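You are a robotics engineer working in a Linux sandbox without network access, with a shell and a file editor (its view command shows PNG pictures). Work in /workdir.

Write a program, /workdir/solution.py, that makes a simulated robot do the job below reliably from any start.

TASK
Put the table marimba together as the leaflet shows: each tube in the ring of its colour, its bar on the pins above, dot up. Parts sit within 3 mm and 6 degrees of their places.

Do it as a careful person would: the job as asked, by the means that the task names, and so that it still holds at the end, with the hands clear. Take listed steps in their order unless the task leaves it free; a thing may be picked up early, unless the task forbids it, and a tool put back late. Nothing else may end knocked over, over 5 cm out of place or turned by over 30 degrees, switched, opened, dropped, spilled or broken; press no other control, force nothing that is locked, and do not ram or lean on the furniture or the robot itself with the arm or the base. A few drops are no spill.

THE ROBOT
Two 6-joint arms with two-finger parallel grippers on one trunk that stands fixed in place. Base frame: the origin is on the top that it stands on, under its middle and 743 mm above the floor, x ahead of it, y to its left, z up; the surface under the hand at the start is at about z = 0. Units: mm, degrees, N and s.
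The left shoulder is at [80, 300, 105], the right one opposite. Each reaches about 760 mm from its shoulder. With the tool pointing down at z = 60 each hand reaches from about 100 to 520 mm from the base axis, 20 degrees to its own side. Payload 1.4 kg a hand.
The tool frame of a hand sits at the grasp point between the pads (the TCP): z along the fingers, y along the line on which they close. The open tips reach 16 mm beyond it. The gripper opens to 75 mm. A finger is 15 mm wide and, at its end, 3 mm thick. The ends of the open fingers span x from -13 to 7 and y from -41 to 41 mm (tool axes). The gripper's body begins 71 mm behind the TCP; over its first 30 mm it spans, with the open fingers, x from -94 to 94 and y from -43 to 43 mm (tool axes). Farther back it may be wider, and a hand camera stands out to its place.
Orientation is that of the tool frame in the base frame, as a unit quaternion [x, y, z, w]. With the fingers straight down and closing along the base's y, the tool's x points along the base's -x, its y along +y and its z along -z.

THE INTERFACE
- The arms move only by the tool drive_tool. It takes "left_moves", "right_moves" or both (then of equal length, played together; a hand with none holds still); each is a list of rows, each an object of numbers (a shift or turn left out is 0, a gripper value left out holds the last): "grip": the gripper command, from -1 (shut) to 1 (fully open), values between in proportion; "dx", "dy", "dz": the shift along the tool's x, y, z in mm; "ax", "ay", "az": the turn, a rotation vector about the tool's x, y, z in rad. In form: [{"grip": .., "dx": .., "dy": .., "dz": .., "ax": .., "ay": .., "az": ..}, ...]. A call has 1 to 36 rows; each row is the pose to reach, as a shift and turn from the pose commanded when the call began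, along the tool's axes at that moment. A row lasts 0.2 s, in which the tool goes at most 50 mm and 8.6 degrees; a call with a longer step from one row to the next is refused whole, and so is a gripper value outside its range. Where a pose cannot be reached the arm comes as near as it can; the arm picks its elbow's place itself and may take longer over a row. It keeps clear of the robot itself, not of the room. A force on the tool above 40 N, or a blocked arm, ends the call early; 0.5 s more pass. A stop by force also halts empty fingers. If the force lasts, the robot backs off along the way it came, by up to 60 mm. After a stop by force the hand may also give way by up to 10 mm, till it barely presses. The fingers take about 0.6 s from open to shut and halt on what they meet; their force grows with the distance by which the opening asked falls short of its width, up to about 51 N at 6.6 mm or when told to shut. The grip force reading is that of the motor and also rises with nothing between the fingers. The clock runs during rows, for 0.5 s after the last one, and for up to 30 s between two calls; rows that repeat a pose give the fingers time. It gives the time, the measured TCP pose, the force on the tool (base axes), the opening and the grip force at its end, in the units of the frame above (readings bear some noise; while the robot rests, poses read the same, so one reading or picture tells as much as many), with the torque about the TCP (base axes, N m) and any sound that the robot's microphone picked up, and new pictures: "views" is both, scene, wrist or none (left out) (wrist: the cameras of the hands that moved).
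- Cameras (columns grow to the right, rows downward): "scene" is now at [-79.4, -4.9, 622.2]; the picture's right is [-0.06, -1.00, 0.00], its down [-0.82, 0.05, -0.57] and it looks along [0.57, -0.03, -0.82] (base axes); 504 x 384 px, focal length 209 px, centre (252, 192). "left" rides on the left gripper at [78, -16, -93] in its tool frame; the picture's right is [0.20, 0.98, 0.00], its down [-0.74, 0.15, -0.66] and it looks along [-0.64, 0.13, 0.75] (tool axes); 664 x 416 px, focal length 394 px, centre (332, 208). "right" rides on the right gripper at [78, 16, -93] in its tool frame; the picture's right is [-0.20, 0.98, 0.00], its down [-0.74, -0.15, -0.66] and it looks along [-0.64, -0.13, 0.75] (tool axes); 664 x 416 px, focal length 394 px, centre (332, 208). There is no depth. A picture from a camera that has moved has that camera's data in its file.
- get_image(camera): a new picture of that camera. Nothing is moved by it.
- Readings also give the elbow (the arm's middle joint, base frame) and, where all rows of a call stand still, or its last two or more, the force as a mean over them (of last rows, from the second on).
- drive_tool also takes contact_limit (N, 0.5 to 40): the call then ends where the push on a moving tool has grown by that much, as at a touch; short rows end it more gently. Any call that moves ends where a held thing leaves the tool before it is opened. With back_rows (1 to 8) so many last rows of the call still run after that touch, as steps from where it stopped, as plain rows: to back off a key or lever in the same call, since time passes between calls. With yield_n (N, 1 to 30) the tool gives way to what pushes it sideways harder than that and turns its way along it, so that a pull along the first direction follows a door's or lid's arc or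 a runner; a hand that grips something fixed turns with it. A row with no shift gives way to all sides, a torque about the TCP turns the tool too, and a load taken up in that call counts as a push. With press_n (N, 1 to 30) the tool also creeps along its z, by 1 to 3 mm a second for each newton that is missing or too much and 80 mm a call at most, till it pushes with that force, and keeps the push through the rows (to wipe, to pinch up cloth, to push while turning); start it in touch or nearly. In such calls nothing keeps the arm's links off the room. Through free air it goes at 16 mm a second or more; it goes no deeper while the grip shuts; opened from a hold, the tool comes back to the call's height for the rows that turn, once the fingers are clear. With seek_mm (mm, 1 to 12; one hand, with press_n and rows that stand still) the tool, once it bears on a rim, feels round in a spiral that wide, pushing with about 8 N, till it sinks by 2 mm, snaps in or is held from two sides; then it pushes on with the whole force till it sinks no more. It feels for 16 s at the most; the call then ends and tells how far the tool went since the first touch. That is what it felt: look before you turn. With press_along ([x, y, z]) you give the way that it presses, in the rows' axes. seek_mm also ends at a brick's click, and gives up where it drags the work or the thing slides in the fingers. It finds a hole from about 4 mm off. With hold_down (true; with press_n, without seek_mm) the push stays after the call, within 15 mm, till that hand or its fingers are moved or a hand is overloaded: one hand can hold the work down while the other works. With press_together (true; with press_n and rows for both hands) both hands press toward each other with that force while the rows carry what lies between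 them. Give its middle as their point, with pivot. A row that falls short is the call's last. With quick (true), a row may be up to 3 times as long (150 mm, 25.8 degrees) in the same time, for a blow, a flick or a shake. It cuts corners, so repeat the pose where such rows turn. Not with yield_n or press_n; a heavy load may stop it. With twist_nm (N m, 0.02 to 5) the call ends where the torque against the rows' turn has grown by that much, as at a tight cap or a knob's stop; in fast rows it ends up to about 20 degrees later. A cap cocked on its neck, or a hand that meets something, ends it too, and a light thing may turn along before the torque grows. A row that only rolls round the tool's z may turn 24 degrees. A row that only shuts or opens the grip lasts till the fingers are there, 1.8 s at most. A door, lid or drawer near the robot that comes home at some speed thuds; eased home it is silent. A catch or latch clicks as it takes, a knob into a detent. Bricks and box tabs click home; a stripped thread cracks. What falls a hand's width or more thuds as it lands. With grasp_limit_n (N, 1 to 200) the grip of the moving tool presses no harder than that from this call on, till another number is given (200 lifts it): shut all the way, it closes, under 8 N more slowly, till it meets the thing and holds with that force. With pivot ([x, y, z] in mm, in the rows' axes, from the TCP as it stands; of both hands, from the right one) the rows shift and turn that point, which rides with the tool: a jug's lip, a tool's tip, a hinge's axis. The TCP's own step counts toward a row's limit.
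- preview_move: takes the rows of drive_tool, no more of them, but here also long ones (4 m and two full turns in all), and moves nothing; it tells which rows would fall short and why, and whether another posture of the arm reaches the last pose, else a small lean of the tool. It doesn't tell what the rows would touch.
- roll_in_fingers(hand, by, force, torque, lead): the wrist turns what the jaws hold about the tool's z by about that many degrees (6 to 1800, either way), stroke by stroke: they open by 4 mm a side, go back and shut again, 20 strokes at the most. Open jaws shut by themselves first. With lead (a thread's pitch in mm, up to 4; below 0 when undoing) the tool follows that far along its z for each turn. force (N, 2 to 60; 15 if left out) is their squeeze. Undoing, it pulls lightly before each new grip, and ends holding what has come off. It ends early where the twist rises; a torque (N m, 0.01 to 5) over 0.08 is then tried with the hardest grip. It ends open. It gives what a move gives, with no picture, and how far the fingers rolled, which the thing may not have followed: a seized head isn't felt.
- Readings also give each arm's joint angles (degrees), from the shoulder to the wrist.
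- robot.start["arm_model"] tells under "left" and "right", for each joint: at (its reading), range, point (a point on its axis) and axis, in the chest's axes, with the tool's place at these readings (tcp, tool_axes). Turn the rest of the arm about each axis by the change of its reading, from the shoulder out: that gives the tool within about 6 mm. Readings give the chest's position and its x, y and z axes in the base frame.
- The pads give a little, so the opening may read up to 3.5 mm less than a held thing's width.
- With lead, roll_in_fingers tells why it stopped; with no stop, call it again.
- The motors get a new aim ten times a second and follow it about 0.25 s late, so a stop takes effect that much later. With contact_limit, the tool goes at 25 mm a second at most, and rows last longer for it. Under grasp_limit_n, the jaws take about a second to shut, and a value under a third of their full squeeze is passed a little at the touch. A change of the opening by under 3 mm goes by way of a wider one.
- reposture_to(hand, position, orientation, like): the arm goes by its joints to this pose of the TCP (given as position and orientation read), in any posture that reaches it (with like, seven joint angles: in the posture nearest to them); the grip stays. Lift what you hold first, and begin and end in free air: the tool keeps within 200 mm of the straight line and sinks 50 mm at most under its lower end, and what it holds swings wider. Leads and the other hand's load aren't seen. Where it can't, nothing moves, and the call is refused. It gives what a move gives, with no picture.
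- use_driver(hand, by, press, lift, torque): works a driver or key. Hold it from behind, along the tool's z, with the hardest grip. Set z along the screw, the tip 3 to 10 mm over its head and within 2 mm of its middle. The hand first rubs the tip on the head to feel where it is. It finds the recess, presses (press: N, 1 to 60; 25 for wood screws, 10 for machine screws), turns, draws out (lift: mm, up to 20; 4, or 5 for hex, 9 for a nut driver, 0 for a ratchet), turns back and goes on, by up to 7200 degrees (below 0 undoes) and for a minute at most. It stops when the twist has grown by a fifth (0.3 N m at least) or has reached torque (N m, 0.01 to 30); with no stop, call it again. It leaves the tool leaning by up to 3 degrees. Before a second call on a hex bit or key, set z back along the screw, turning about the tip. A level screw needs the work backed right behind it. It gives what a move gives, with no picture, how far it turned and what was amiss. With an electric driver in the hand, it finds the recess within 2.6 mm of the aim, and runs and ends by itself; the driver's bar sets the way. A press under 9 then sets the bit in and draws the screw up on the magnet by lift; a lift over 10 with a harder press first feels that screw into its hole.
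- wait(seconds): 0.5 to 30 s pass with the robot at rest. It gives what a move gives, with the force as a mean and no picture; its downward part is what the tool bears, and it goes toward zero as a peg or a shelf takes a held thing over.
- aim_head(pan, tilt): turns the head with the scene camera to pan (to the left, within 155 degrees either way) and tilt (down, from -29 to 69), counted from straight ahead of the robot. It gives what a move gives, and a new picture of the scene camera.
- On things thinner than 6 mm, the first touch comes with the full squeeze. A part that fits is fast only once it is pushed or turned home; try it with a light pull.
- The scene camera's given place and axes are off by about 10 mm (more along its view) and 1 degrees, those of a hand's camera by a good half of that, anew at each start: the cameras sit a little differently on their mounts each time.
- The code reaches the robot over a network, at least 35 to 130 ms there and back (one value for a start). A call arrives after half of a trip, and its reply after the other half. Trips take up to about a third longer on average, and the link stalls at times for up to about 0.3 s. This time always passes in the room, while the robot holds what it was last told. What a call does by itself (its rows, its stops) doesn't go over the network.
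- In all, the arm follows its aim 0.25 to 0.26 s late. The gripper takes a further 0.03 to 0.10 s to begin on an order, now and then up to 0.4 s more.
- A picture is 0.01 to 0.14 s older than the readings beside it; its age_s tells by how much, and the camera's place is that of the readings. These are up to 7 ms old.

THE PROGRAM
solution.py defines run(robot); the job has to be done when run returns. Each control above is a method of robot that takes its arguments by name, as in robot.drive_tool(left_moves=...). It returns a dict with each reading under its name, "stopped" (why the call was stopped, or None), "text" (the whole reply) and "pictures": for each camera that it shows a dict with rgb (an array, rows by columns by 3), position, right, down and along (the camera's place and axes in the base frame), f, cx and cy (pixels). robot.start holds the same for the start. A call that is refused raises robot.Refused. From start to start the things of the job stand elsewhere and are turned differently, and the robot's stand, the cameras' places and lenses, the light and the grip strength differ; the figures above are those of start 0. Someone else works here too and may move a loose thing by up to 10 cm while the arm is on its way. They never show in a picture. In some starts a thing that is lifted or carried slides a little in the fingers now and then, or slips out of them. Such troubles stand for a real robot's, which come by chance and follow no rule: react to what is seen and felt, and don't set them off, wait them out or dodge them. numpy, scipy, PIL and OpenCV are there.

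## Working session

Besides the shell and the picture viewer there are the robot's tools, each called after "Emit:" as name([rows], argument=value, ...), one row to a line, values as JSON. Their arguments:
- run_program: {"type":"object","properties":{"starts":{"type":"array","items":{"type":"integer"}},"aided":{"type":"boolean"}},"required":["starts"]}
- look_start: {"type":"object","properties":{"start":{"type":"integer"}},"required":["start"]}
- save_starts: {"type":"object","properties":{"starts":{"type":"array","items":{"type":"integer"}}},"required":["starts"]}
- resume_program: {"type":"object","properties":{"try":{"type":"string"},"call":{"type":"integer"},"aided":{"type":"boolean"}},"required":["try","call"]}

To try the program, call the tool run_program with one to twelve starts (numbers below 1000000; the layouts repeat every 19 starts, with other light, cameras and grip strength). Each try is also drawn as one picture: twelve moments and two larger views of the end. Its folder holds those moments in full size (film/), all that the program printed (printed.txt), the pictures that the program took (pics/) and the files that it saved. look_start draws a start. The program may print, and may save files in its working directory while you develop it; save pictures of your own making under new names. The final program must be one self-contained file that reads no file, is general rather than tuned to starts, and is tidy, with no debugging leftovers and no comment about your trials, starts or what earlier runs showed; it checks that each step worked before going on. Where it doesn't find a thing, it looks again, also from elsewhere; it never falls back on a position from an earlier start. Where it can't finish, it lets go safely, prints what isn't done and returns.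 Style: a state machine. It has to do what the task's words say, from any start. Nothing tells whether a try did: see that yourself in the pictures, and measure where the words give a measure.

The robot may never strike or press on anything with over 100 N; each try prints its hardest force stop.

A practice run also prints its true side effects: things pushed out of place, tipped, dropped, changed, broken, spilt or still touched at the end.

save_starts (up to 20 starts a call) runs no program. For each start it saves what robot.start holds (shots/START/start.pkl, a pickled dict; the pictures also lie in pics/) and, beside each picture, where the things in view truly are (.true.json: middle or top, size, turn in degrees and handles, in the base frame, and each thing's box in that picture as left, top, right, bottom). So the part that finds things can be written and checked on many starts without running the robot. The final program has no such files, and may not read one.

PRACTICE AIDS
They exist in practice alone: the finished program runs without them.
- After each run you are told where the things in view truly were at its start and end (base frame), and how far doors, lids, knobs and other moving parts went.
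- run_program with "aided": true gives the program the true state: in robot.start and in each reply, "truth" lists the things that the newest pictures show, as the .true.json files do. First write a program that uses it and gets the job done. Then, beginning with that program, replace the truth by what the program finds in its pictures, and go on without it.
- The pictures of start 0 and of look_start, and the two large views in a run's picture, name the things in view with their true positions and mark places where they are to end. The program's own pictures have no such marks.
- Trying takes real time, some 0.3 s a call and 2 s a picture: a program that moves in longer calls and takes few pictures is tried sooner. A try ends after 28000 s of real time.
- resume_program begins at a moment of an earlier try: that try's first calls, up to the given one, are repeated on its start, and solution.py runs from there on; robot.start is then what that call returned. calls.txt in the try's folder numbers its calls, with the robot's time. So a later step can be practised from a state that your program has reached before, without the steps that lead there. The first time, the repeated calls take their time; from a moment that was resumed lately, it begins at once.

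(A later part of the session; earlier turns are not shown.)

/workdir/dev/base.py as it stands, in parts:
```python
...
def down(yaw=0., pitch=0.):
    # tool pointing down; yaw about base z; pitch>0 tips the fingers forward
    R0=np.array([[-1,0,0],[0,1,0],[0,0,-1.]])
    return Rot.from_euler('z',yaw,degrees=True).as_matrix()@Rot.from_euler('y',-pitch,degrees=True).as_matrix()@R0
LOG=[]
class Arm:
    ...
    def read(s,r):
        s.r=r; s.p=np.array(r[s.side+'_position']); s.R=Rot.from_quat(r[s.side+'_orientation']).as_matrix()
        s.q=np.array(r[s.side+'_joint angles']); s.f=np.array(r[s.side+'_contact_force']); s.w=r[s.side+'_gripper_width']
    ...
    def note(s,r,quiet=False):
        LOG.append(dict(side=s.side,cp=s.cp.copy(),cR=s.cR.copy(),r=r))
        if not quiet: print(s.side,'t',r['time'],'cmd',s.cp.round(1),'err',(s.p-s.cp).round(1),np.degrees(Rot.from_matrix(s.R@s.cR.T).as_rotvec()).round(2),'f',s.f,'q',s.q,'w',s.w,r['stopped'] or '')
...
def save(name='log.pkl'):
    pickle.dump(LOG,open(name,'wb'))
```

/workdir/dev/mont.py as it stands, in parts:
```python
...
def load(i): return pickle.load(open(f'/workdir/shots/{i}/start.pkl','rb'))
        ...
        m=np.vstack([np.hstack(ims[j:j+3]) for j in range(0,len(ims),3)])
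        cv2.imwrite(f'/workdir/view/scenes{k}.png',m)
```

Emit:
run_program(starts=[0], aided=true)

```text
start 0: the program crashed; ended at 1 s after 3 calls; force stops 0; side effects: none; picture: runs/003_start0/film.png
truly, at the start (base frame, mm): marimba frame middle [446.0, -158.0, 81.0], turned -176.0 degrees; red-collared tube middle [357.0, 382.0, 53.0], turned 31.0 degrees; red-dotted bar middle [499.0, -381.0, 8.0], turned -178.0 degrees; orange-dotted bar middle [373.0, 74.0, 8.0], turned 47.0 degrees; yellow-collared tube middle [96.0, 148.0, 40.0], turned 60.0 degrees; yellow-dotted bar middle [136.0, -136.0, 8.0], turned 49.0 degrees; green-collared tube middle [222.0, 273.0, 35.0], turned -114.0 degrees; green-dotted bar middle [352.0, -369.0, 8.0], turned 160.0 degrees; blue-dotted bar middle [144.0, 1.0, 8.0], turned -70.0 degrees; leaflet middle [636.0, 218.0, 133.0], turned -88.0 degrees; beeswax tin lid middle [660.0, -340.0, 27.0], turned -90.0 degrees; beeswax tin middle [660.0, -340.0, 15.0], turned -90.0 degrees; marimba mallet middle [640.0, -520.0, 11.0], turned -86.0 degrees; marimba mallet middle [640.0, -570.0, 11.0], turned -95.0 degrees
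truly, at the end (base frame, mm): marimba frame middle [446.0, -158.0, 81.0], turned -176.0 degrees; red-collared tube middle [357.0, 382.0, 53.0], turned 31.0 degrees; red-dotted bar middle [499.0, -381.0, 8.0], turned -178.0 degrees; orange-dotted bar middle [373.0, 74.0, 8.0], turned 47.0 degrees; yellow-collared tube middle [96.0, 148.0, 40.0], turned 60.0 degrees; yellow-dotted bar middle [136.0, -136.0, 8.0], turned 49.0 degrees; green-collared tube middle [222.0, 273.0, 35.0], turned -114.0 degrees; green-dotted bar middle [352.0, -369.0, 8.0], turned 160.0 degrees; blue-dotted bar middle [144.0, 1.0, 8.0], turned -70.0 degrees; leaflet middle [636.0, 218.0, 133.0], turned -88.0 degrees; beeswax tin lid middle [660.0, -340.0, 27.0], turned -90.0 degrees; beeswax tin middle [660.0, -340.0, 15.0], turned -90.0 degrees; marimba mallet middle [640.0, -520.0, 11.0], turned -86.0 degrees; marimba mallet middle [640.0, -570.0, 11.0], turned -95.0 degrees
70.0, 11.0], 'size': [26.0, 221.0, 22.0], 'yaw': -95.0, 'tilt': 0, 'foot_top_z': [0.0, 22.0]}], 'pictures': {}}
left t 1.0 cmd [396.4 295.8 221.7] err [ -1.4  -0.1 -68.8] [ 0.   -0.57  0.  ] f [-1.   0.6 -1.1] q [ 0.4 24.9  0.  67.8 87.3 89.6  0.6] w 74.9 
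time: 1.0
left_position: [395.0, 295.7, 152.9]
left_orientation: [-0.002, 1.0, -0.004, 0.001]
left_contact_force: [-1.0, 0.6, -1.1]
left_moment: [0.04, -0.01, -0.04]
left_gripper_width: 74.9
left_gripper_force: 0.0
left_joint angles: [0.4, 24.9, 0.0, 67.8, 87.3, 89.6, 0.6]
left_elbow: [192.3, 296.8, 344.1]
left hand out of reach, approached as far as the arm can: row 2 (row 2: joint 4 at its end (1 is at the shoulder); short by 35.0 mm and 0.0 degrees)
right_position: [397.3, -295.7, 125.0]
right_orientation: [0.001, 1.0, 0.003, -0.006]
right_contact_force: [0.0, -0.3, 0.8]
right_moment: [0.02, 0.02, -0.01]
right_gripper_width: 75.1
right_gripper_force: 0.1
right_joint angles: [0.5, 25.3, 0.0, 73.7, 81.7, 89.6, 0.6]
right_elbow: [189.8, -299.2, 344.4]
left joints allow a turn about the tool's z of: [120.0, -120.0]
chest position: [-0.0, 0.1, 105.0]
chest axes: [[1.0, 0.0, 0.0], [0.0, 1.0, 0.0], [0.0, 0.0, 1.0]]
head pan, tilt: [-3.5, 55.0] dict_keys(['stopped', 'text', 'time', 'left_position', 'left_orientation', 'left_contact_force', 'left_moment', 'left_gripper_width', 'left_gripper_force', 'left_joint angles', 'left_elbow', 'left hand out of reach, approached as far as the arm can', 'right_position', 'right_orientation', 'right_contact_force', 'right_moment', 'right_gripper_width', 'right_gripper_force', 'right_joint angles', 'right_elbow', "left joints allow a turn about the tool's z of", 'chest position', 'chest axes', 'head pan, tilt', 'truth', 'pictures'])
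Traceback (most recent call last):
  File "solution.py", line 40, in run
    r=L.repo([330,250,260],down(0,0)); print(r['text'])
  File "solution.py", line 31, in repo
    r=s.robot.reposture_to(hand=s.side,position=list(map(float,p)),orientation=list(map(float,Rot.from_matrix(R).as_quat())),**kw)
Refused: it found no way there; nothing moved
```

```bash
cd /workdir; head -c 1500 runs/003_start0/printed.txt | tail -c 300; echo; grep -o "{'stopped.*'truth'" runs/003_start0/printed.txt | head -c 2500; echo; cat runs/003_start0/calls.txt; ls runs/003_start0 runs/003_start0/*/
cat > dev/kin.py <<'E'
import numpy as np
from scipy.spatial.transform import Rotation as Rot
def rv(v): return Rot.from_rotvec(v).as_matrix()
class Kin:
    def __init__(s,start,side):
        m=start['arm_model'][side]; idx=[0,1,3,4,5,6]
        chest=np.array(start['chest position'])
        s.at=np.array(m['at'])[idx]; s.rng=np.array(m['range'])[idx]
        s.pt=np.array(m['point'])[idx]+chest; s.ax=np.array(m['axis'])[idx]; s.ax/=np.linalg.norm(s.ax,axis=1)[:,None]
        s.tcp=np.array(m['tcp'])+chest; s.R=np.array(m['tool_axes']).T
        s.sg=1 if side=='left' else -1
        P=s.pt
        s.base=P[0][:2]; s.zs=P[1][2]; s.r0=np.linalg.norm(P[1][:2]-P[0][:2])
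        s.l1=np.linalg.norm(P[2]-P[1]); s.l2=np.linalg.norm(P[3]-P[2])
        z=s.R[:,2]
        W=P[5]+z*((P[4]-P[5])@z)
        s.l3=np.linalg.norm(W-P[3]); s.off=s.R.T@(s.tcp-W)
        d=P[3]-P[2]; s.bend=s.at[1]+s.at[2]-np.degrees(np.arctan2(np.hypot(d[0],d[1]),d[2]))
    def fk(s,q):
        R=np.eye(3); t=np.zeros(3)
        for i in range(6):
            Ri=rv(s.ax[i]*np.radians(q[i]-s.at[i])); t=t+R@(s.pt[i]-Ri@s.pt[i]); R=R@Ri
        return R@s.tcp+t, R@s.R
    def ik(s,p,R):
        W=p-R@s.off; d=W[:2]-s.base; az=np.arctan2(d[1],d[0])
        er=np.array([np.cos(az),np.sin(az),0]); n=np.array([-er[1],er[0],0]); z=R[:,2]
        th=np.arctan2(z@er,z[2])%(2*np.pi); side=np.arcsin(np.clip(z@n,-1,1))
        r=np.hypot(*d)-s.r0-s.l3*np.sin(th); h=W[2]-s.zs-s.l3*np.cos(th)
        D=np.hypot(r,h); c=(D*D-s.l1**2-s.l2**2)/(2*s.l1*s.l2)
        if abs(c)>1: return None
        e=np.arccos(c); q2=np.arctan2(r,h)-np.arctan2(s.l2*np.sin(e),s.l1+s.l2*np.cos(e))
        q2=np.degrees(q2); q4=np.degrees(e)+s.bend; q5=np.degrees(th)-q2-q4
        x0=er*np.cos(th)-np.array([0,0,1])*np.sin(th); y0=np.cross(z,x0)
        roll=np.degrees(np.arctan2(R[:,0]@y0,R[:,0]@x0))
        return np.array([-s.sg*np.degrees(az),q2,q4,q5,90+s.sg*np.degrees(side),-s.sg*roll])
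    def margin(s,p,R):
        q=s.ik(np.array(p,float),R)
        if q is None: return -99
        return min((q-s.rng[:,0]).min(),(s.rng[:,1]-q).min())
E
cat > dev/t1.py <<'E'
import sys; sys.path.insert(0,'/workdir/dev')
from kin import *; from base import down; from mont import load
for i in [0,4,8,17]:
    st=load(i)
    for side in ['left','right']:
        k=Kin(st,side); 
        print(side,k.base,k.zs,k.r0,round(k.l1,1),round(k.l2,1),round(k.l3,1),k.off.round(1),round(k.bend,2), k.ik(k.tcp,k.R).round(1),k.at)
st=load(0);k=Kin(st,'left')
for q in [[30,10,80,40,120,50],[-60,-20,60,70,50,-100]]:
    print(k.ik(*k.fk(np.array(q))).round(1))
np.set_printoptions(linewidth=200)
print('max z for radial distance vs pitch')
for pitch in [-20,-10,0,10,20,30,40,50,60]:
    row=[]
    for r in range(50,701,50):
        zs=[z for z in range(0,700,5) if k.margin([60+r,300,z],down(0,pitch))>2]
        row.append(f'{min(zs):3d}-{max(zs):3d}' if zs else '   -   ')
    print(f'{pitch:3d}',' '.join(row))
print('    '+' '.join(f'{r:7d}' for r in range(50,701,50)))
print('sideways')
for pitch in [-40,-20,0,10,20,30,40,50,60]:
    row=[]
    for r in range(50,701,50):
        zs=[z for z in range(0,700,5) if k.margin([60+r,300,z],down(90,pitch))>2]
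        row.append(f'{min(zs):3d}-{max(zs):3d}' if zs else '   -   ')
    print(f'{pitch:3d}',' '.join(row))
E
python3 dev/t1.py
```

```text
, -136.0, 8.0], 'size': [36.0, 168.0, 15.0], 'yaw': 49.0, 'tilt': 0, 'foot_top_z': [0.0, 15.0]}, {'name': 'green-collared tube', 'centre': [222.0, 273.0, 35.0], 'size': [36.0, 36.0, 70.0], 'yaw': -114.0, 'tilt': 0, 'foot_top_z': [0.0, 70.0]}, {'name': 'green-dotted bar', 'centre': [352.0, -369.0, 8.
{'stopped': None, 'text': 'left hand would fall short: row 1, 2 (row 1: joint 4 at its end (1 is at the shoulder); short by 70.0 mm and 0.0 degrees; no clear posture reaches the last pose from here)', 'left hand would fall short': 'row 1, 2 (row 1: joint 4 at its end (1 is at the shoulder); short by 70.0 mm and 0.0 degrees; no clear posture reaches the last pose from here)', 'truth'

1 0.1 s preview_move
2 1.0 s drive_tool
runs/003_start0:
calls.txt
film
film.png
pics
printed.txt
solution.py

runs/003_start0/film/:
00_0s.png
01_0s.png
02_0s.png
03_0s.png
04_0s.png
05_0s.png
06_1s.png
07_1s.png
08_1s.png
09_1s.png
10_1s.png
11_1s.png

runs/003_start0/pics/:
000_left.json
000_left.png
000_right.json
000_right.png
000_scene.json
000_scene.png
left [ 60.  300.1] 105.0 20.00099997500125 264.0 252.3 73.9 [ 44.    0.  166.3] 13.75 [ 0.4 24.7 75.2 80.5 89.6  0.6] [ 0.42 24.75 75.18 80.47 89.58  0.61]
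right [  60.  -299.9] 105.0 20.00099997500125 264.0 252.3 74.0 [ 44.   -0.  166.3] 13.78 [ 0.4 25.3 73.7 81.7 89.6  0.6] [ 0.44 25.28 73.68 81.74 89.61  0.6 ]
left [ 59.9 300. ] 105.1 20.000999975001257 264.0 252.3 74.0 [ 44.1  -0.  166.3] 13.76 [ 0.4 24.7 75.3 80.4 89.7  0.5] [ 0.43 24.76 75.3  80.36 89.67  0.5 ]
right [  59.9 -300. ] 105.1 20.002499843769513 264.1 252.2 74.0 [ 44.1  -0.  166.3] 13.75 [-57.6   2.  102.9  74.8  90.5 -57.5] [-57.58   1.99 102.87  74.77  90.52 -57.5 ]
left [ 60. 300.] 104.9 20.014244927051354 264.0 252.3 73.9 [ 44.1  -0.  166.4] 13.76 [-58.7   1.8 100.8  76.9  90.6 -58.6] [-58.74   1.77 100.81  76.94  90.61 -58.66]
right [  60. -300.] 104.9 20.00099997500125 264.0 252.3 74.1 [ 44.   -0.  166.3] 13.77 [ 0.4 25.4 73.6 82.  89.5  0.5] [ 0.41 25.41 73.61 82.04 89.55  0.54]
left [ 60.1 300. ] 105.0 20.01424492705135 264.0 252.2 73.9 [ 4.400e+01 -1.000e-01  1.663e+02] 13.76 [-58.8   1.6 101.8  76.   90.6 -58.5] [-58.74   1.62 101.82  75.97  90.56 -58.54]
right [  60.1 -300. ] 105.0 20.000999975001243 264.0 252.3 74.0 [ 44.   -0.  166.4] 13.76 [ 0.4 25.4 73.7 81.7 89.7  0.8] [ 0.44 25.37 73.68 81.73 89.65  0.76]
[ 30.  10.  80.  40. 120.  50.]
[ -60.  -20.   60.   70.   50. -100.]
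max z for radial distance vs pitch
-20   0- 95   0-105   0-110   0-105   0- 90   0- 60   0- 15    -       -       -       -       -       -       -   
-10   0-100   0-120   0-135   0-135   0-130   0-110   0- 80   0- 30    -       -       -       -       -       -   
  0   0-105   0-140   0-160   0-170   0-170   0-160   0-135   0-100   0- 45    -       -       -       -       -   
 10   0-110   0-155   0-185   0-200   0-210   0-205   0-190   0-165   0-120   0- 45    -       -       -       -   
 20   0-115   0-180   0-215   0-240   0-250   0-250   0-240   0-220   0-190   0-135   0- 25    -       -       -   
 30  35-130   0-210   0-255   0-280   0-295   0-300   0-290   0-275   0-250   0-200   0-130   0- 10    -       -   
 40    -     30-250   0-295   0-325   0-340   0-345   0-345   0-330   0-305   0-260   0-205   0-125    -       -   
 50    -    105-300  20-350  10-375   0-390   0-395   0-390   0-380   0-350   0-315   0-270   0-210   0-120    -   
 60    -       -    110-405  45-430  30-440   0-445   0-440   0-425   0-400   0-370   0-330   0-280   0-210   0- 95
         50     100     150     200     250     300     350     400     450     500     550     600     650     700
sideways
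-40   0- 85   0-100   0-115   0-130   0-140   0-140   0-130   0-105   0- 60    -       -       -       -       -   
-20   0- 80   0-110   0-135   0-150   0-160   0-160   0-150   0-130   0- 90   0- 15    -       -       -       -   
  0   0- 75   0-115   0-145   0-160   0-170   0-165   0-155   0-135   0- 95   0- 30    -       -       -       -   
 10   0- 60   0-110   0-140   0-160   0-165   0-165   0-155   0-130   0- 95   0- 30    -       -       -       -   
 20   0- 30   0- 90   0-130   0-150   0-160   0-155   0-145   0-125   0- 90   0- 25    -       -       -       -   
 30    -       -      0-110   0-130   0-145   0-145   0-135   0-115   0- 80   0- 10    -       -       -       -   
 40    -       -       -      0-110   0-125   0-125   0-120   0-100   0- 60    -       -       -       -       -   
 50    -       -       -       -       -       -      0- 90   0- 70   0- 35    -       -       -       -       -   
 60    -       -       -       -       -       -       -       -       -       -       -       -       -       -   
```

```bash
cd /workdir; cat >> dev/base.py <<'E'
def jmove(a,q,grip=None,views='none',step=40,turn=7,hold=1,**kw):
    k=a.k; q0=k.ik(a.cp,a.cR); q=np.array(q,float)
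    for n in range(1,200):
        P=[k.fk(q0+(q-q0)*t) for t in np.arange(0,n+1)/n]
        if all(np.linalg.norm(P[i][0]-P[i+1][0])<step and np.degrees(Rot.from_matrix(P[i][1].T@P[i+1][1]).magnitude())<turn for i in range(n)): break
    P=P[1:]+[P[-1]]*hold
    while P:
        c,P=P[:36],P[36:]
        rows=[]
        for p,R in c:
            row=dict(zip(['dx','dy','dz','ax','ay','az'],map(float,np.r_[a.cR.T@(p-a.cp),Rot.from_matrix(a.cR.T@R).as_rotvec()])))
            if grip is not None: row['grip']=grip
            rows.append(row)
        r=a.robot.drive_tool(**{a.side+'_moves':rows},views='none' if P else views,**kw)
        a.cp,a.cR=c[-1]; a.read(r); a.note(r)
        if 'out of reach' in r['text']: print([l for l in r['text'].split('\n') if 'reach' in l])
    return r
def pmove(a,p,R,**kw):
    q=a.k.ik(np.array(p,float),R); print('margin',a.k.margin(p,R))
    return jmove(a,q,**kw)
E
cat > dev/t2.py <<'E'
import sys; sys.path.insert(0,'/workdir/dev')
from kin import *; from base import down; from mont import load
st=load(2); rng=np.random.default_rng(0)
k=Kin(st,'right')
cam=np.array([78,16,-93.]); al=np.array([-0.64,-0.13,0.75])
body=np.array([[x,y,z] for x in(-94,94) for y in(-43,43) for z in(-71,-101)]+[[x,y,16] for x in(-13,7) for y in(-41,41)])
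res=[]
for i in range(150000):
    q=rng.uniform([-20,-40,20,40,20,-110],[100,60,150,85,160,110])
    p,R=k.fk(q); c=p+R@cam; a=R@al
    if (p+body@R.T)[:,2].min()<185 or a[2]>-0.3: continue
    hit=c+a*(140-c[2])/a[2]
    res.append(np.r_[q,c,hit[:2],np.degrees(np.arccos(-a[2])),p])
res=np.array(res); np.save('/tmp/res.npy',res)
np.set_printoptions(linewidth=200,suppress=True)
m=res[np.hypot(res[:,9]-336,res[:,10]+14)<40]
print(len(res),len(m)); print(m[np.argsort(m[:,11])][:60:3].round(0))
E
python3 dev/t2.py
```

```text
15533 121
[[  64.   16.   80.   84.  134. -108.  344.  -32.  348.  348.  -51.    8.  347.  -43.  227.]
 [  30.    9.   62.   83.   55.  103.  289.  -13.  461.  347.   -2.   12.  310.   -8.  341.]
 [  12.   16.   72.   84.   33.   99.  396. -100.  418.  349.  -21.   19.  376.  -66.  302.]
 [  23.    1.   81.   71.   51.   92.  280.  -52.  425.  372.  -20.   20.  317.  -38.  309.]
 [  27.   -5.  105.   56.   51.   87.  244.  -48.  343.  311.  -20.   21.  281.  -32.  228.]
 [  76.   11.   92.   74.  152. -110.  262.    8.  371.  346.  -23.   22.  305.   -8.  257.]
 [  25.  -12.   87.   70.   43.   97.  215.  -80.  471.  317.   19.   24.  250.  -45.  359.]
 [  81.  -14.  103.   66.  144. -109.  226.  -93.  420.  312.   -3.   25.  262.  -57.  309.]
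 [  38.    3.   70.   84.   69.   88.  210.   -1.  410.  333.  -32.   26.  260.  -13.  299.]
 [   9.  -12.  114.   54.   25.  108.  309. -145.  387.  300.  -23.   27.  305.  -90.  278.]
 [  16.   12.   88.   76.   30.   58.  296. -109.  363.  343.   -4.   28.  318.  -57.  255.]
 [  63.    1.   84.   74.  118.  -95.  318. -106.  371.  314.   15.   28.  317.  -50.  262.]
 [  65.  -25.  108.   63.  130. -109.  269. -179.  402.  326.  -47.   29.  293. -125.  295.]
 [  58.   -7.   83.   84.  126.  -88.  291. -195.  424.  357.  -48.   30.  317. -141.  318.]
 [  34.   11.   75.   83.   71.   61.  222.  -33.  331.  337.  -50.   32.  284.  -42.  226.]
 [  44.    3.   88.   63.   75.   85.  202.   31.  326.  321.   12.   33.  268.   21.  223.]
 [  67.   -4.   91.   81.  128.  -67.  256. -170.  362.  325.  -39.   34.  288. -110.  260.]
 [  75.  -19.  100.   68.  143. -100.  234. -161.  439.  352.    6.   35.  275. -105.  338.]
 [  69.  -18.  107.   65.  134.  -89.  255. -181.  377.  335.  -30.   36.  289. -118.  278.]
 [  20.  -12.   98.   72.   50.   58.  181. -113.  369.  339.  -51.   37.  248.  -86.  271.]]
```

```bash
cd /workdir; cat > dev/e1.py <<'E'
def run(robot):
    L=Arm(robot,'left'); Rr=Arm(robot,'right')
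    L.k=Kin(robot.start,'left'); Rr.k=Kin(robot.start,'right')
    pmove(L,[380,330,230],down(0,25),views='wrist')
    pmove(L,[420,390,250],down(0,35),views='wrist')
    pmove(L,[480,480,250],down(0,40),views='wrist')
    pmove(L,[480,300,250],down(0,40),views='wrist')
    pmove(L,[480,300,180],down(0,30),views='wrist')
    pmove(L,[480,480,180],down(0,30),views='wrist')
    pmove(L,[300,330,270],down(0,30),views='wrist')
    pmove(Rr,[330,-296,270],down(0,30))
    for q in [[23,1,81,71,51,92],[30,9,62,83,55,103],[27,-5,105,56,51,87],[16,12,88,76,30,58],[44,3,88,63,75,85],[34,11,75,83,71,61],[45,-10,90,70,90,0],[63,1,84,74,118,-95],[64,16,80,84,134,-108],[76,11,92,74,152,-110]]:
        jmove(Rr,q,views='wrist')
    pmove(Rr,[300,-200,270],down(30,30))
    pmove(Rr,[250,-60,300],down(85,60),views='wrist')
    pmove(L,[260,220,250],down(0,30),views='both')
    r=robot.get_image(camera='right'); LOG.append(dict(r=r))
    save()
E
cat dev/base.py dev/kin.py dev/e1.py > solution.py
```

```text
(no output)
```

Emit:
run_program(starts=[2])

```text
start 2: the program ran to its end; ended at 46 s after 22 calls; force stops 0; side effects: none; picture: runs/004_start2/film.png
truly, at the start (base frame, mm): marimba frame middle [336.0, -14.0, 81.0], turned -89.0 degrees; red-collared tube middle [205.0, 0.0, 53.0], turned -118.0 degrees; red-dotted bar middle [117.0, -102.0, 8.0], turned -20.0 degrees; orange-collared tube middle [252.0, -574.0, 47.0], turned -155.0 degrees; orange-dotted bar middle [393.0, 202.0, 8.0], turned 94.0 degrees; yellow-collared tube middle [367.0, 266.0, 40.0], turned 55.0 degrees; yellow-dotted bar middle [344.0, -408.0, 8.0], turned 14.0 degrees; green-collared tube middle [196.0, 261.0, 35.0], turned 130.0 degrees; green-dotted bar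 middle [482.0, -271.0, 8.0], turned -131.0 degrees; blue-dotted bar middle [323.0, 469.0, 8.0], turned 50.0 degrees; leaflet middle [632.0, 389.0, 133.0], turned -90.0 degrees; beeswax tin lid middle [660.0, -240.0, 27.0], turned -90.0 degrees; beeswax tin middle [660.0, -240.0, 15.0], turned -90.0 degrees; marimba mallet middle [640.0, -420.0, 11.0], turned -86.0 degrees; marimba mallet middle [640.0, -470.0, 11.0], turned -95.0 degrees
truly, at the end (base frame, mm): marimba frame middle [336.0, -14.0, 81.0], turned -89.0 degrees; red-collared tube middle [205.0, 0.0, 53.0], turned -118.0 degrees; red-dotted bar middle [117.0, -102.0, 8.0], turned -20.0 degrees; orange-collared tube middle [252.0, -574.0, 47.0], turned -155.0 degrees; orange-dotted bar middle [393.0, 202.0, 8.0], turned 94.0 degrees; yellow-collared tube middle [367.0, 266.0, 40.0], turned 55.0 degrees; yellow-dotted bar middle [344.0, -408.0, 8.0], turned 14.0 degrees; green-collared tube middle [196.0, 261.0, 35.0], turned 130.0 degrees; green-dotted bar middle [482.0, -271.0, 8.0], turned -131.0 degrees; blue-collared tube middle [256.0, -439.0, 31.0], turned 123.0 degrees; blue-dotted bar middle [323.0, 469.0, 8.0], turned 50.0 degrees; leaflet middle [632.0, 389.0, 133.0], turned -90.0 degrees
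.84391866042357
left t 9.1 cmd [480. 480. 180.] err [-1.5 -0.2  1.1] [ 0.27 -0.12  0.31] f [0.1 0.  0.2] q [-25.6  26.4   0.   61.1  64.8  78.  -22.4] w 75.1 
margin 7.6884334283828935
left t 11.3 cmd [300. 330. 270.] err [ 4.2  0.7 -0.3] [-0.16 -0.49 -0.28] f [0.6 0.9 0.5] q [ -9.  -14.8   0.   85.1  79.5  85.1  -8. ] w 75.1 
margin 9.425845553104097
right t 13.1 cmd [ 330.1 -296.   270. ] err [ 1.7 -0.3  0.2] [0.3 0.2 0.2] f [-0.3 -0.2 -0.1] q [ 0.7 -9.3  0.  80.8 78.7 90.   0.6] w 74.7 
right t 16.7 cmd [318.4 -39.2 306.9] err [-0.9 -2.8  2.8] [-0.45 -0.72 -0.24] f [1.6 0.  0.8] q [22.9  0.6  0.  80.4 71.7 51.7 91.7] w 74.7 
right t 17.9 cmd [309.5  -5.  339.9] err [-2.7 -1.3  1.2] [ 0.48 -0.2   0.43] f [-0.9 -0.7 -1.1] q [ 29.9   8.2   0.   63.   82.5  54.5 102.7] w 74.7 
right t 19.5 cmd [280.1 -31.8 223.3] err [ 0.4  0.9 -1.1] [-0.75  0.56 -0.18] f [0.6 1.  0.6] q [ 27.4  -4.5   0.  104.5  56.5  51.6  87.5] w 74.7 
right t 20.9 cmd [314.9 -57.5 253.8] err [-4.  -1.1 -1.1] [-0.77 -0.05 -0.06] f [-0.6  0.1 -0.9] q [16.2 11.   0.  89.  75.9 30.8 58.5] w 74.7 
right t 23.1 cmd [269.6  21.5 222.1] err [-2.8 -2.  -6.8] [-0.81  1.32  0.38] f [-0.4  0.3 -1. ] q [43.9  3.3  0.  88.8 63.5 74.5 84.7] w 74.7 
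right t 24.6 cmd [283.9 -39.5 222.4] err [-2.1 -0.9  0.7] [-0.36 -0.14 -0.28] f [-0.6 -0.7 -1. ] q [34.3 10.4  0.  75.4 83.  71.4 61.4] w 74.7 
right t 27.8 cmd [262.8 -97.  236.6] err [-0.5  0.7  0.2] [-0.09  0.78 -0.38] f [0.5 0.3 1.1] q [45.  -9.3  0.  89.2 70.8 89.7  0.5] w 74.7 
right t 32.0 cmd [317.7 -51.  264.7] err [-0.1 -1.2 -0.6] [ 0.72  0.42 -0.57] f [-0.4  0.3 -0.4] q [ 62.7   0.8   0.   84.1  73.9 117.4 -94.4] w 74.7 
right t 34.0 cmd [347.  -43.4 228.4] err [-1.3 -1.7 -0.4] [ 0.85  0.15 -0.48] f [ 0.2 -1.8 -1.6] q [  64.    15.5    0.    80.5   83.7  133.4 -107.5] w 74.7 
right t 35.6 cmd [304.3  -6.6 253. ] err [ 1.   2.9 -3.1] [-0.1   0.89 -0.1 ] f [-0.2  0.8 -0.1] q [  75.9   11.9    0.    91.    74.4  151.1 -110. ] w 74.7 
margin 8.658043783517385
right t 41.5 cmd [ 300.1 -200.   270. ] err [ 2.3  0.3 -4.2] [-0.97  0.08  0.36] f [ 0.3  0.2 -0.6] q [ 21.5 -11.1   0.   83.1  78.9  86.3  -8.1] w 74.7 
margin 31.465707206897918
right t 44.3 cmd [250.1 -60.  300.1] err [ 1.9 -1.  -0.6] [-0.46  0.38 -0.97] f [ 0.  -0.8  0.9] q [ 33.3 -18.1   0.   94.4  56.8  48.  -31.5] w 74.7 
margin 7.787707235707387
left t 45.9 cmd [260. 220. 250.] err [ 0.2 -0.2 -0.5] [-0.35 -0.12 -0.45] f [0.7 0.3 2.1] q [ 27.  -21.4   0.   94.1  79.8 102.7  23.5] w 75.1
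```

```bash
cd /workdir; cat > dev/grid.py <<'E'
import sys,cv2,numpy as np,glob
# grid.py out cols scale files...
out,cols,sc=sys.argv[1],int(sys.argv[2]),float(sys.argv[3]); fs=sys.argv[4:]
ims=[]
for f in fs:
    im=cv2.imread(f); im=cv2.resize(im,None,fx=sc,fy=sc,interpolation=cv2.INTER_AREA if sc<1 else cv2.INTER_CUBIC)
    cv2.putText(im,f.split('/')[-1][:-4],(3,14),0,0.5,(0,255,255),1); ims.append(im)
H=max(i.shape[0] for i in ims);W=max(i.shape[1] for i in ims)
ims=[cv2.copyMakeBorder(i,0,H-i.shape[0],0,W-i.shape[1],0) for i in ims]
while len(ims)%cols: ims.append(ims[0]*0)
cv2.imwrite('/workdir/view/'+out+'.png',np.vstack([np.hstack(ims[j:j+cols]) for j in range(0,len(ims),cols)]))
E
ls runs/004_start2/pics/*.png; python3 dev/grid.py a 2 1 runs/004_start2/pics/00[1-6]_left.png
```

```text
runs/004_start2/pics/000_left.png
runs/004_start2/pics/000_right.png
runs/004_start2/pics/000_scene.png
runs/004_start2/pics/001_left.png
runs/004_start2/pics/002_left.png
runs/004_start2/pics/003_left.png
runs/004_start2/pics/004_left.png
runs/004_start2/pics/006_left.png
runs/004_start2/pics/007_left.png
runs/004_start2/pics/008_left.png
runs/004_start2/pics/011_right.png
runs/004_start2/pics/013_right.png
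runs/004_start2/pics/014_right.png
runs/004_start2/pics/015_right.png
runs/004_start2/pics/016_right.png
runs/004_start2/pics/018_right.png
runs/004_start2/pics/019_right.png
runs/004_start2/pics/020_right.png
runs/004_start2/pics/022_right.png
runs/004_start2/pics/023_right.png
runs/004_start2/pics/026_right.png
runs/004_start2/pics/027_left.png
runs/004_start2/pics/027_scene.png
runs/004_start2/pics/028_right.png
```

View /workdir/view/a.png

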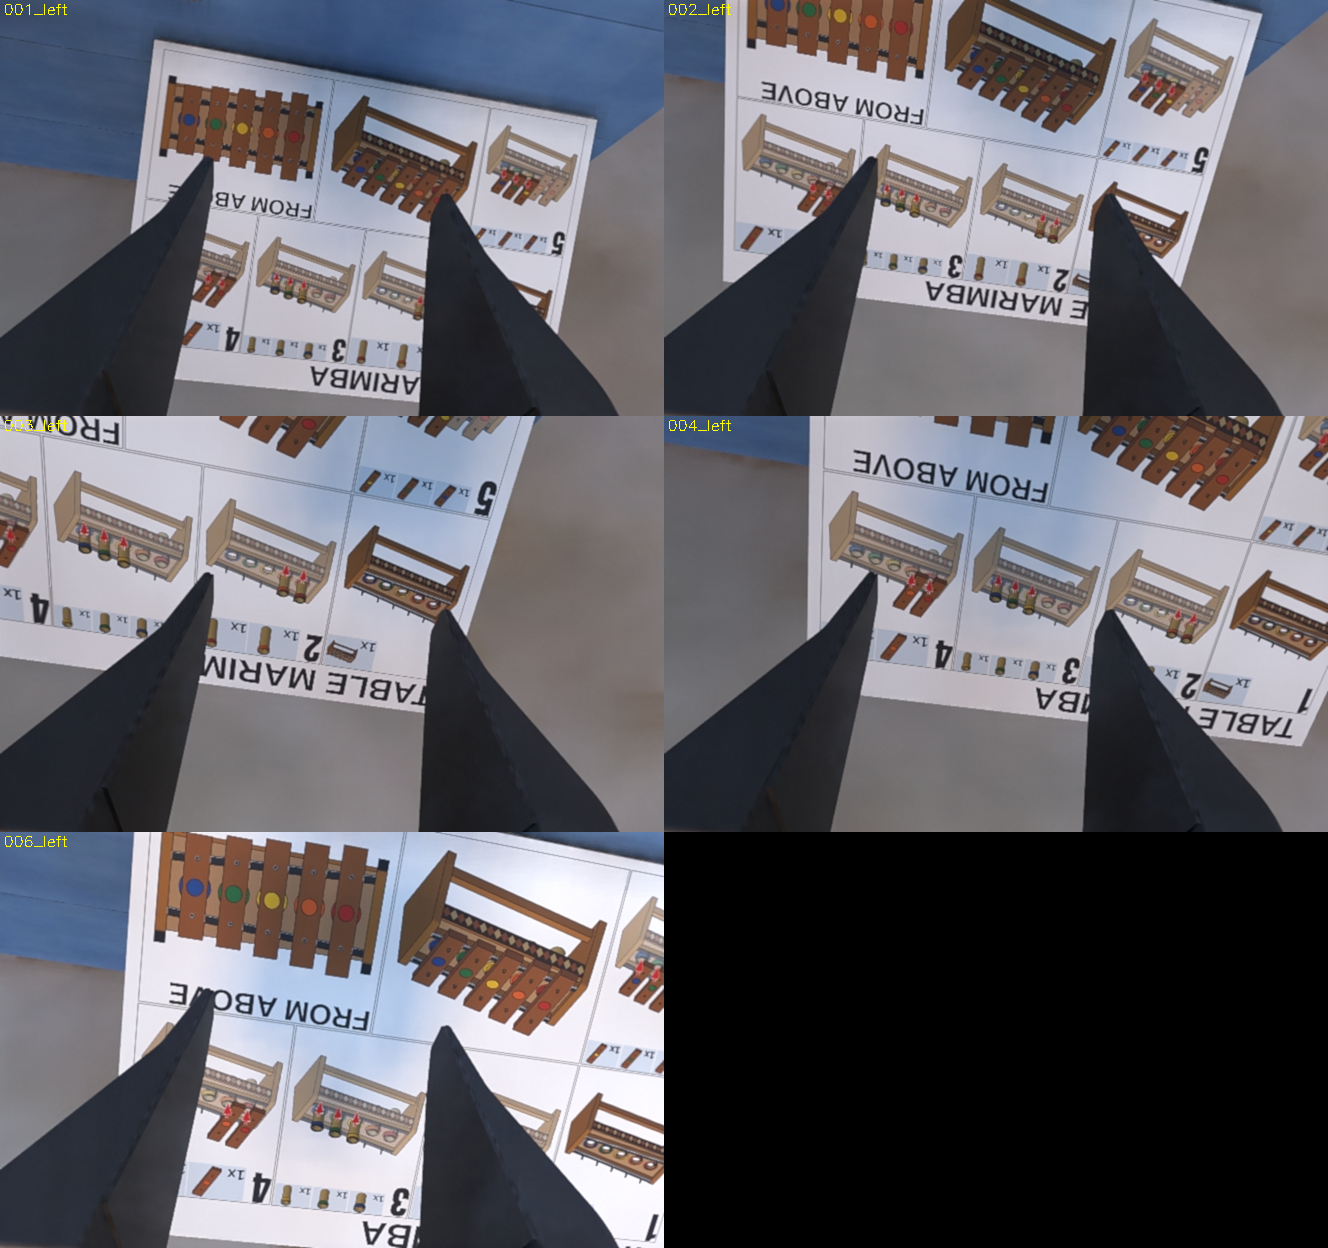

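```bash
cd /workdir; P=runs/004_start2/pics; python3 dev/grid.py a 2 1 $P/011_right.png $P/014_right.png $P/016_right.png $P/018_right.png $P/019_right.png $P/022_right.png $P/023_right.png $P/028_right.png; cat runs/004_start2/printed.txt | head -12; ls runs/004_start2
```

```text
margin 13.934058307812961
left t 1.6 cmd [380. 330. 230.] err [ 0.7  1.  -1.2] [0.13 0.77 0.49] f [0.5 0.3 1. ] q [-5.9  2.4  0.  78.7 74.8 87.8 -5.1] w 75.1 
margin 21.07432155483548
left t 2.8 cmd [420. 390. 250.] err [-4.1 -1.6 -0.8] [-0.07  0.82  0.22] f [ 0.6  0.  -0.6] q [-16.5   4.8   0.   74.4  67.8  80.9 -13.5] w 75.1 
margin 20.859310931684462
left t 4.2 cmd [480. 480. 250.] err [-3.7 -3.2 -0.5] [-0.04  0.23  0.11] f [-1.4 -0.9 -2.2] q [-27.2  21.7   0.   55.1  66.6  73.1 -21.4] w 75.1 
margin 29.051365261202633
left t 6.0 cmd [480. 300. 250.] err [-1.  -1.  -2.8] [-0.06  0.74 -0.51] f [0.4 0.4 0.4] q [ 0.  10.4  0.  70.9 59.4 89.7 -0.3] w 75.1 
margin 30.16790903177545
left t 7.2 cmd [480. 300. 180.] err [-2.5 -0.1  7.3] [-0.05 -0.85 -0.25] f [0.1 0.1 0.9] q [ 0.  14.4  0.  76.6 58.1 89.8 -0.2] w 75.1 
margin 22.84391866042357
left t 9.1 cmd [480. 480. 180.] err [-1.5 -0.2  1.1] [ 0.27 -0.12  0.31] f [0.1 0.  0.2] q [-25.6  26.4   0.   61.1  64.8  78.  -22.4] w 75.1 
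calls.txt
film
film.png
log.pkl
pics
printed.txt
solution.py
```

View /workdir/view/a.png

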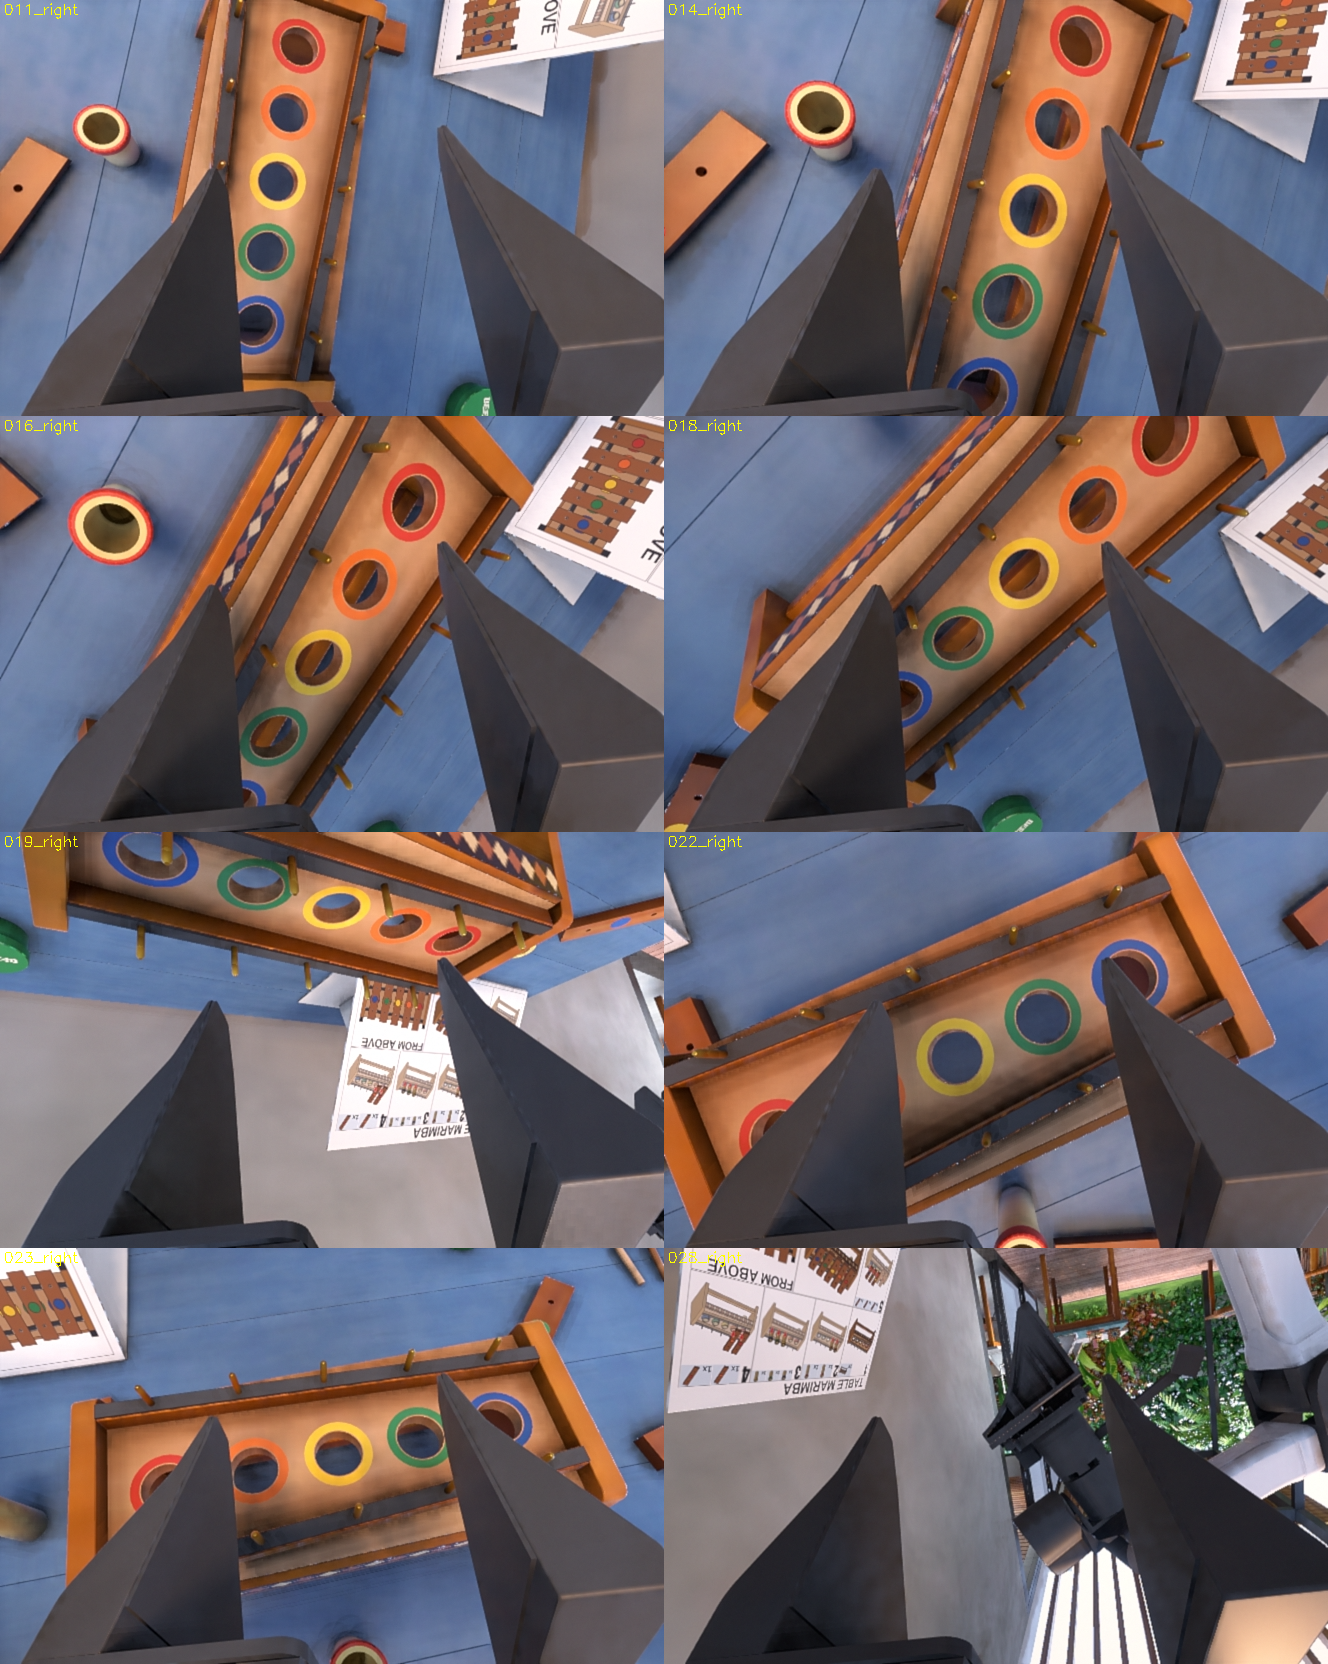

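```bash
cd /workdir; P=runs/004_start2/pics; cat > dev/crop.py <<'E'
import sys,cv2,numpy as np
# crop.py out file x0 y0 x1 y1 scale [gamma]
out,f=sys.argv[1:3]; x0,y0,x1,y1,s=map(int,sys.argv[3:8]); g=float(sys.argv[8]) if len(sys.argv)>8 else 1
im=cv2.imread(f)[y0:y1,x0:x1]; im=(255*(im/255.)**g).astype(np.uint8)
cv2.imwrite('/workdir/view/'+out+'.png',cv2.resize(im,None,fx=s,fy=s,interpolation=cv2.INTER_CUBIC))
E
python3 dev/crop.py a $P/028_right.png 290 20 600 350 3 0.55
```

```text
(no output)
```

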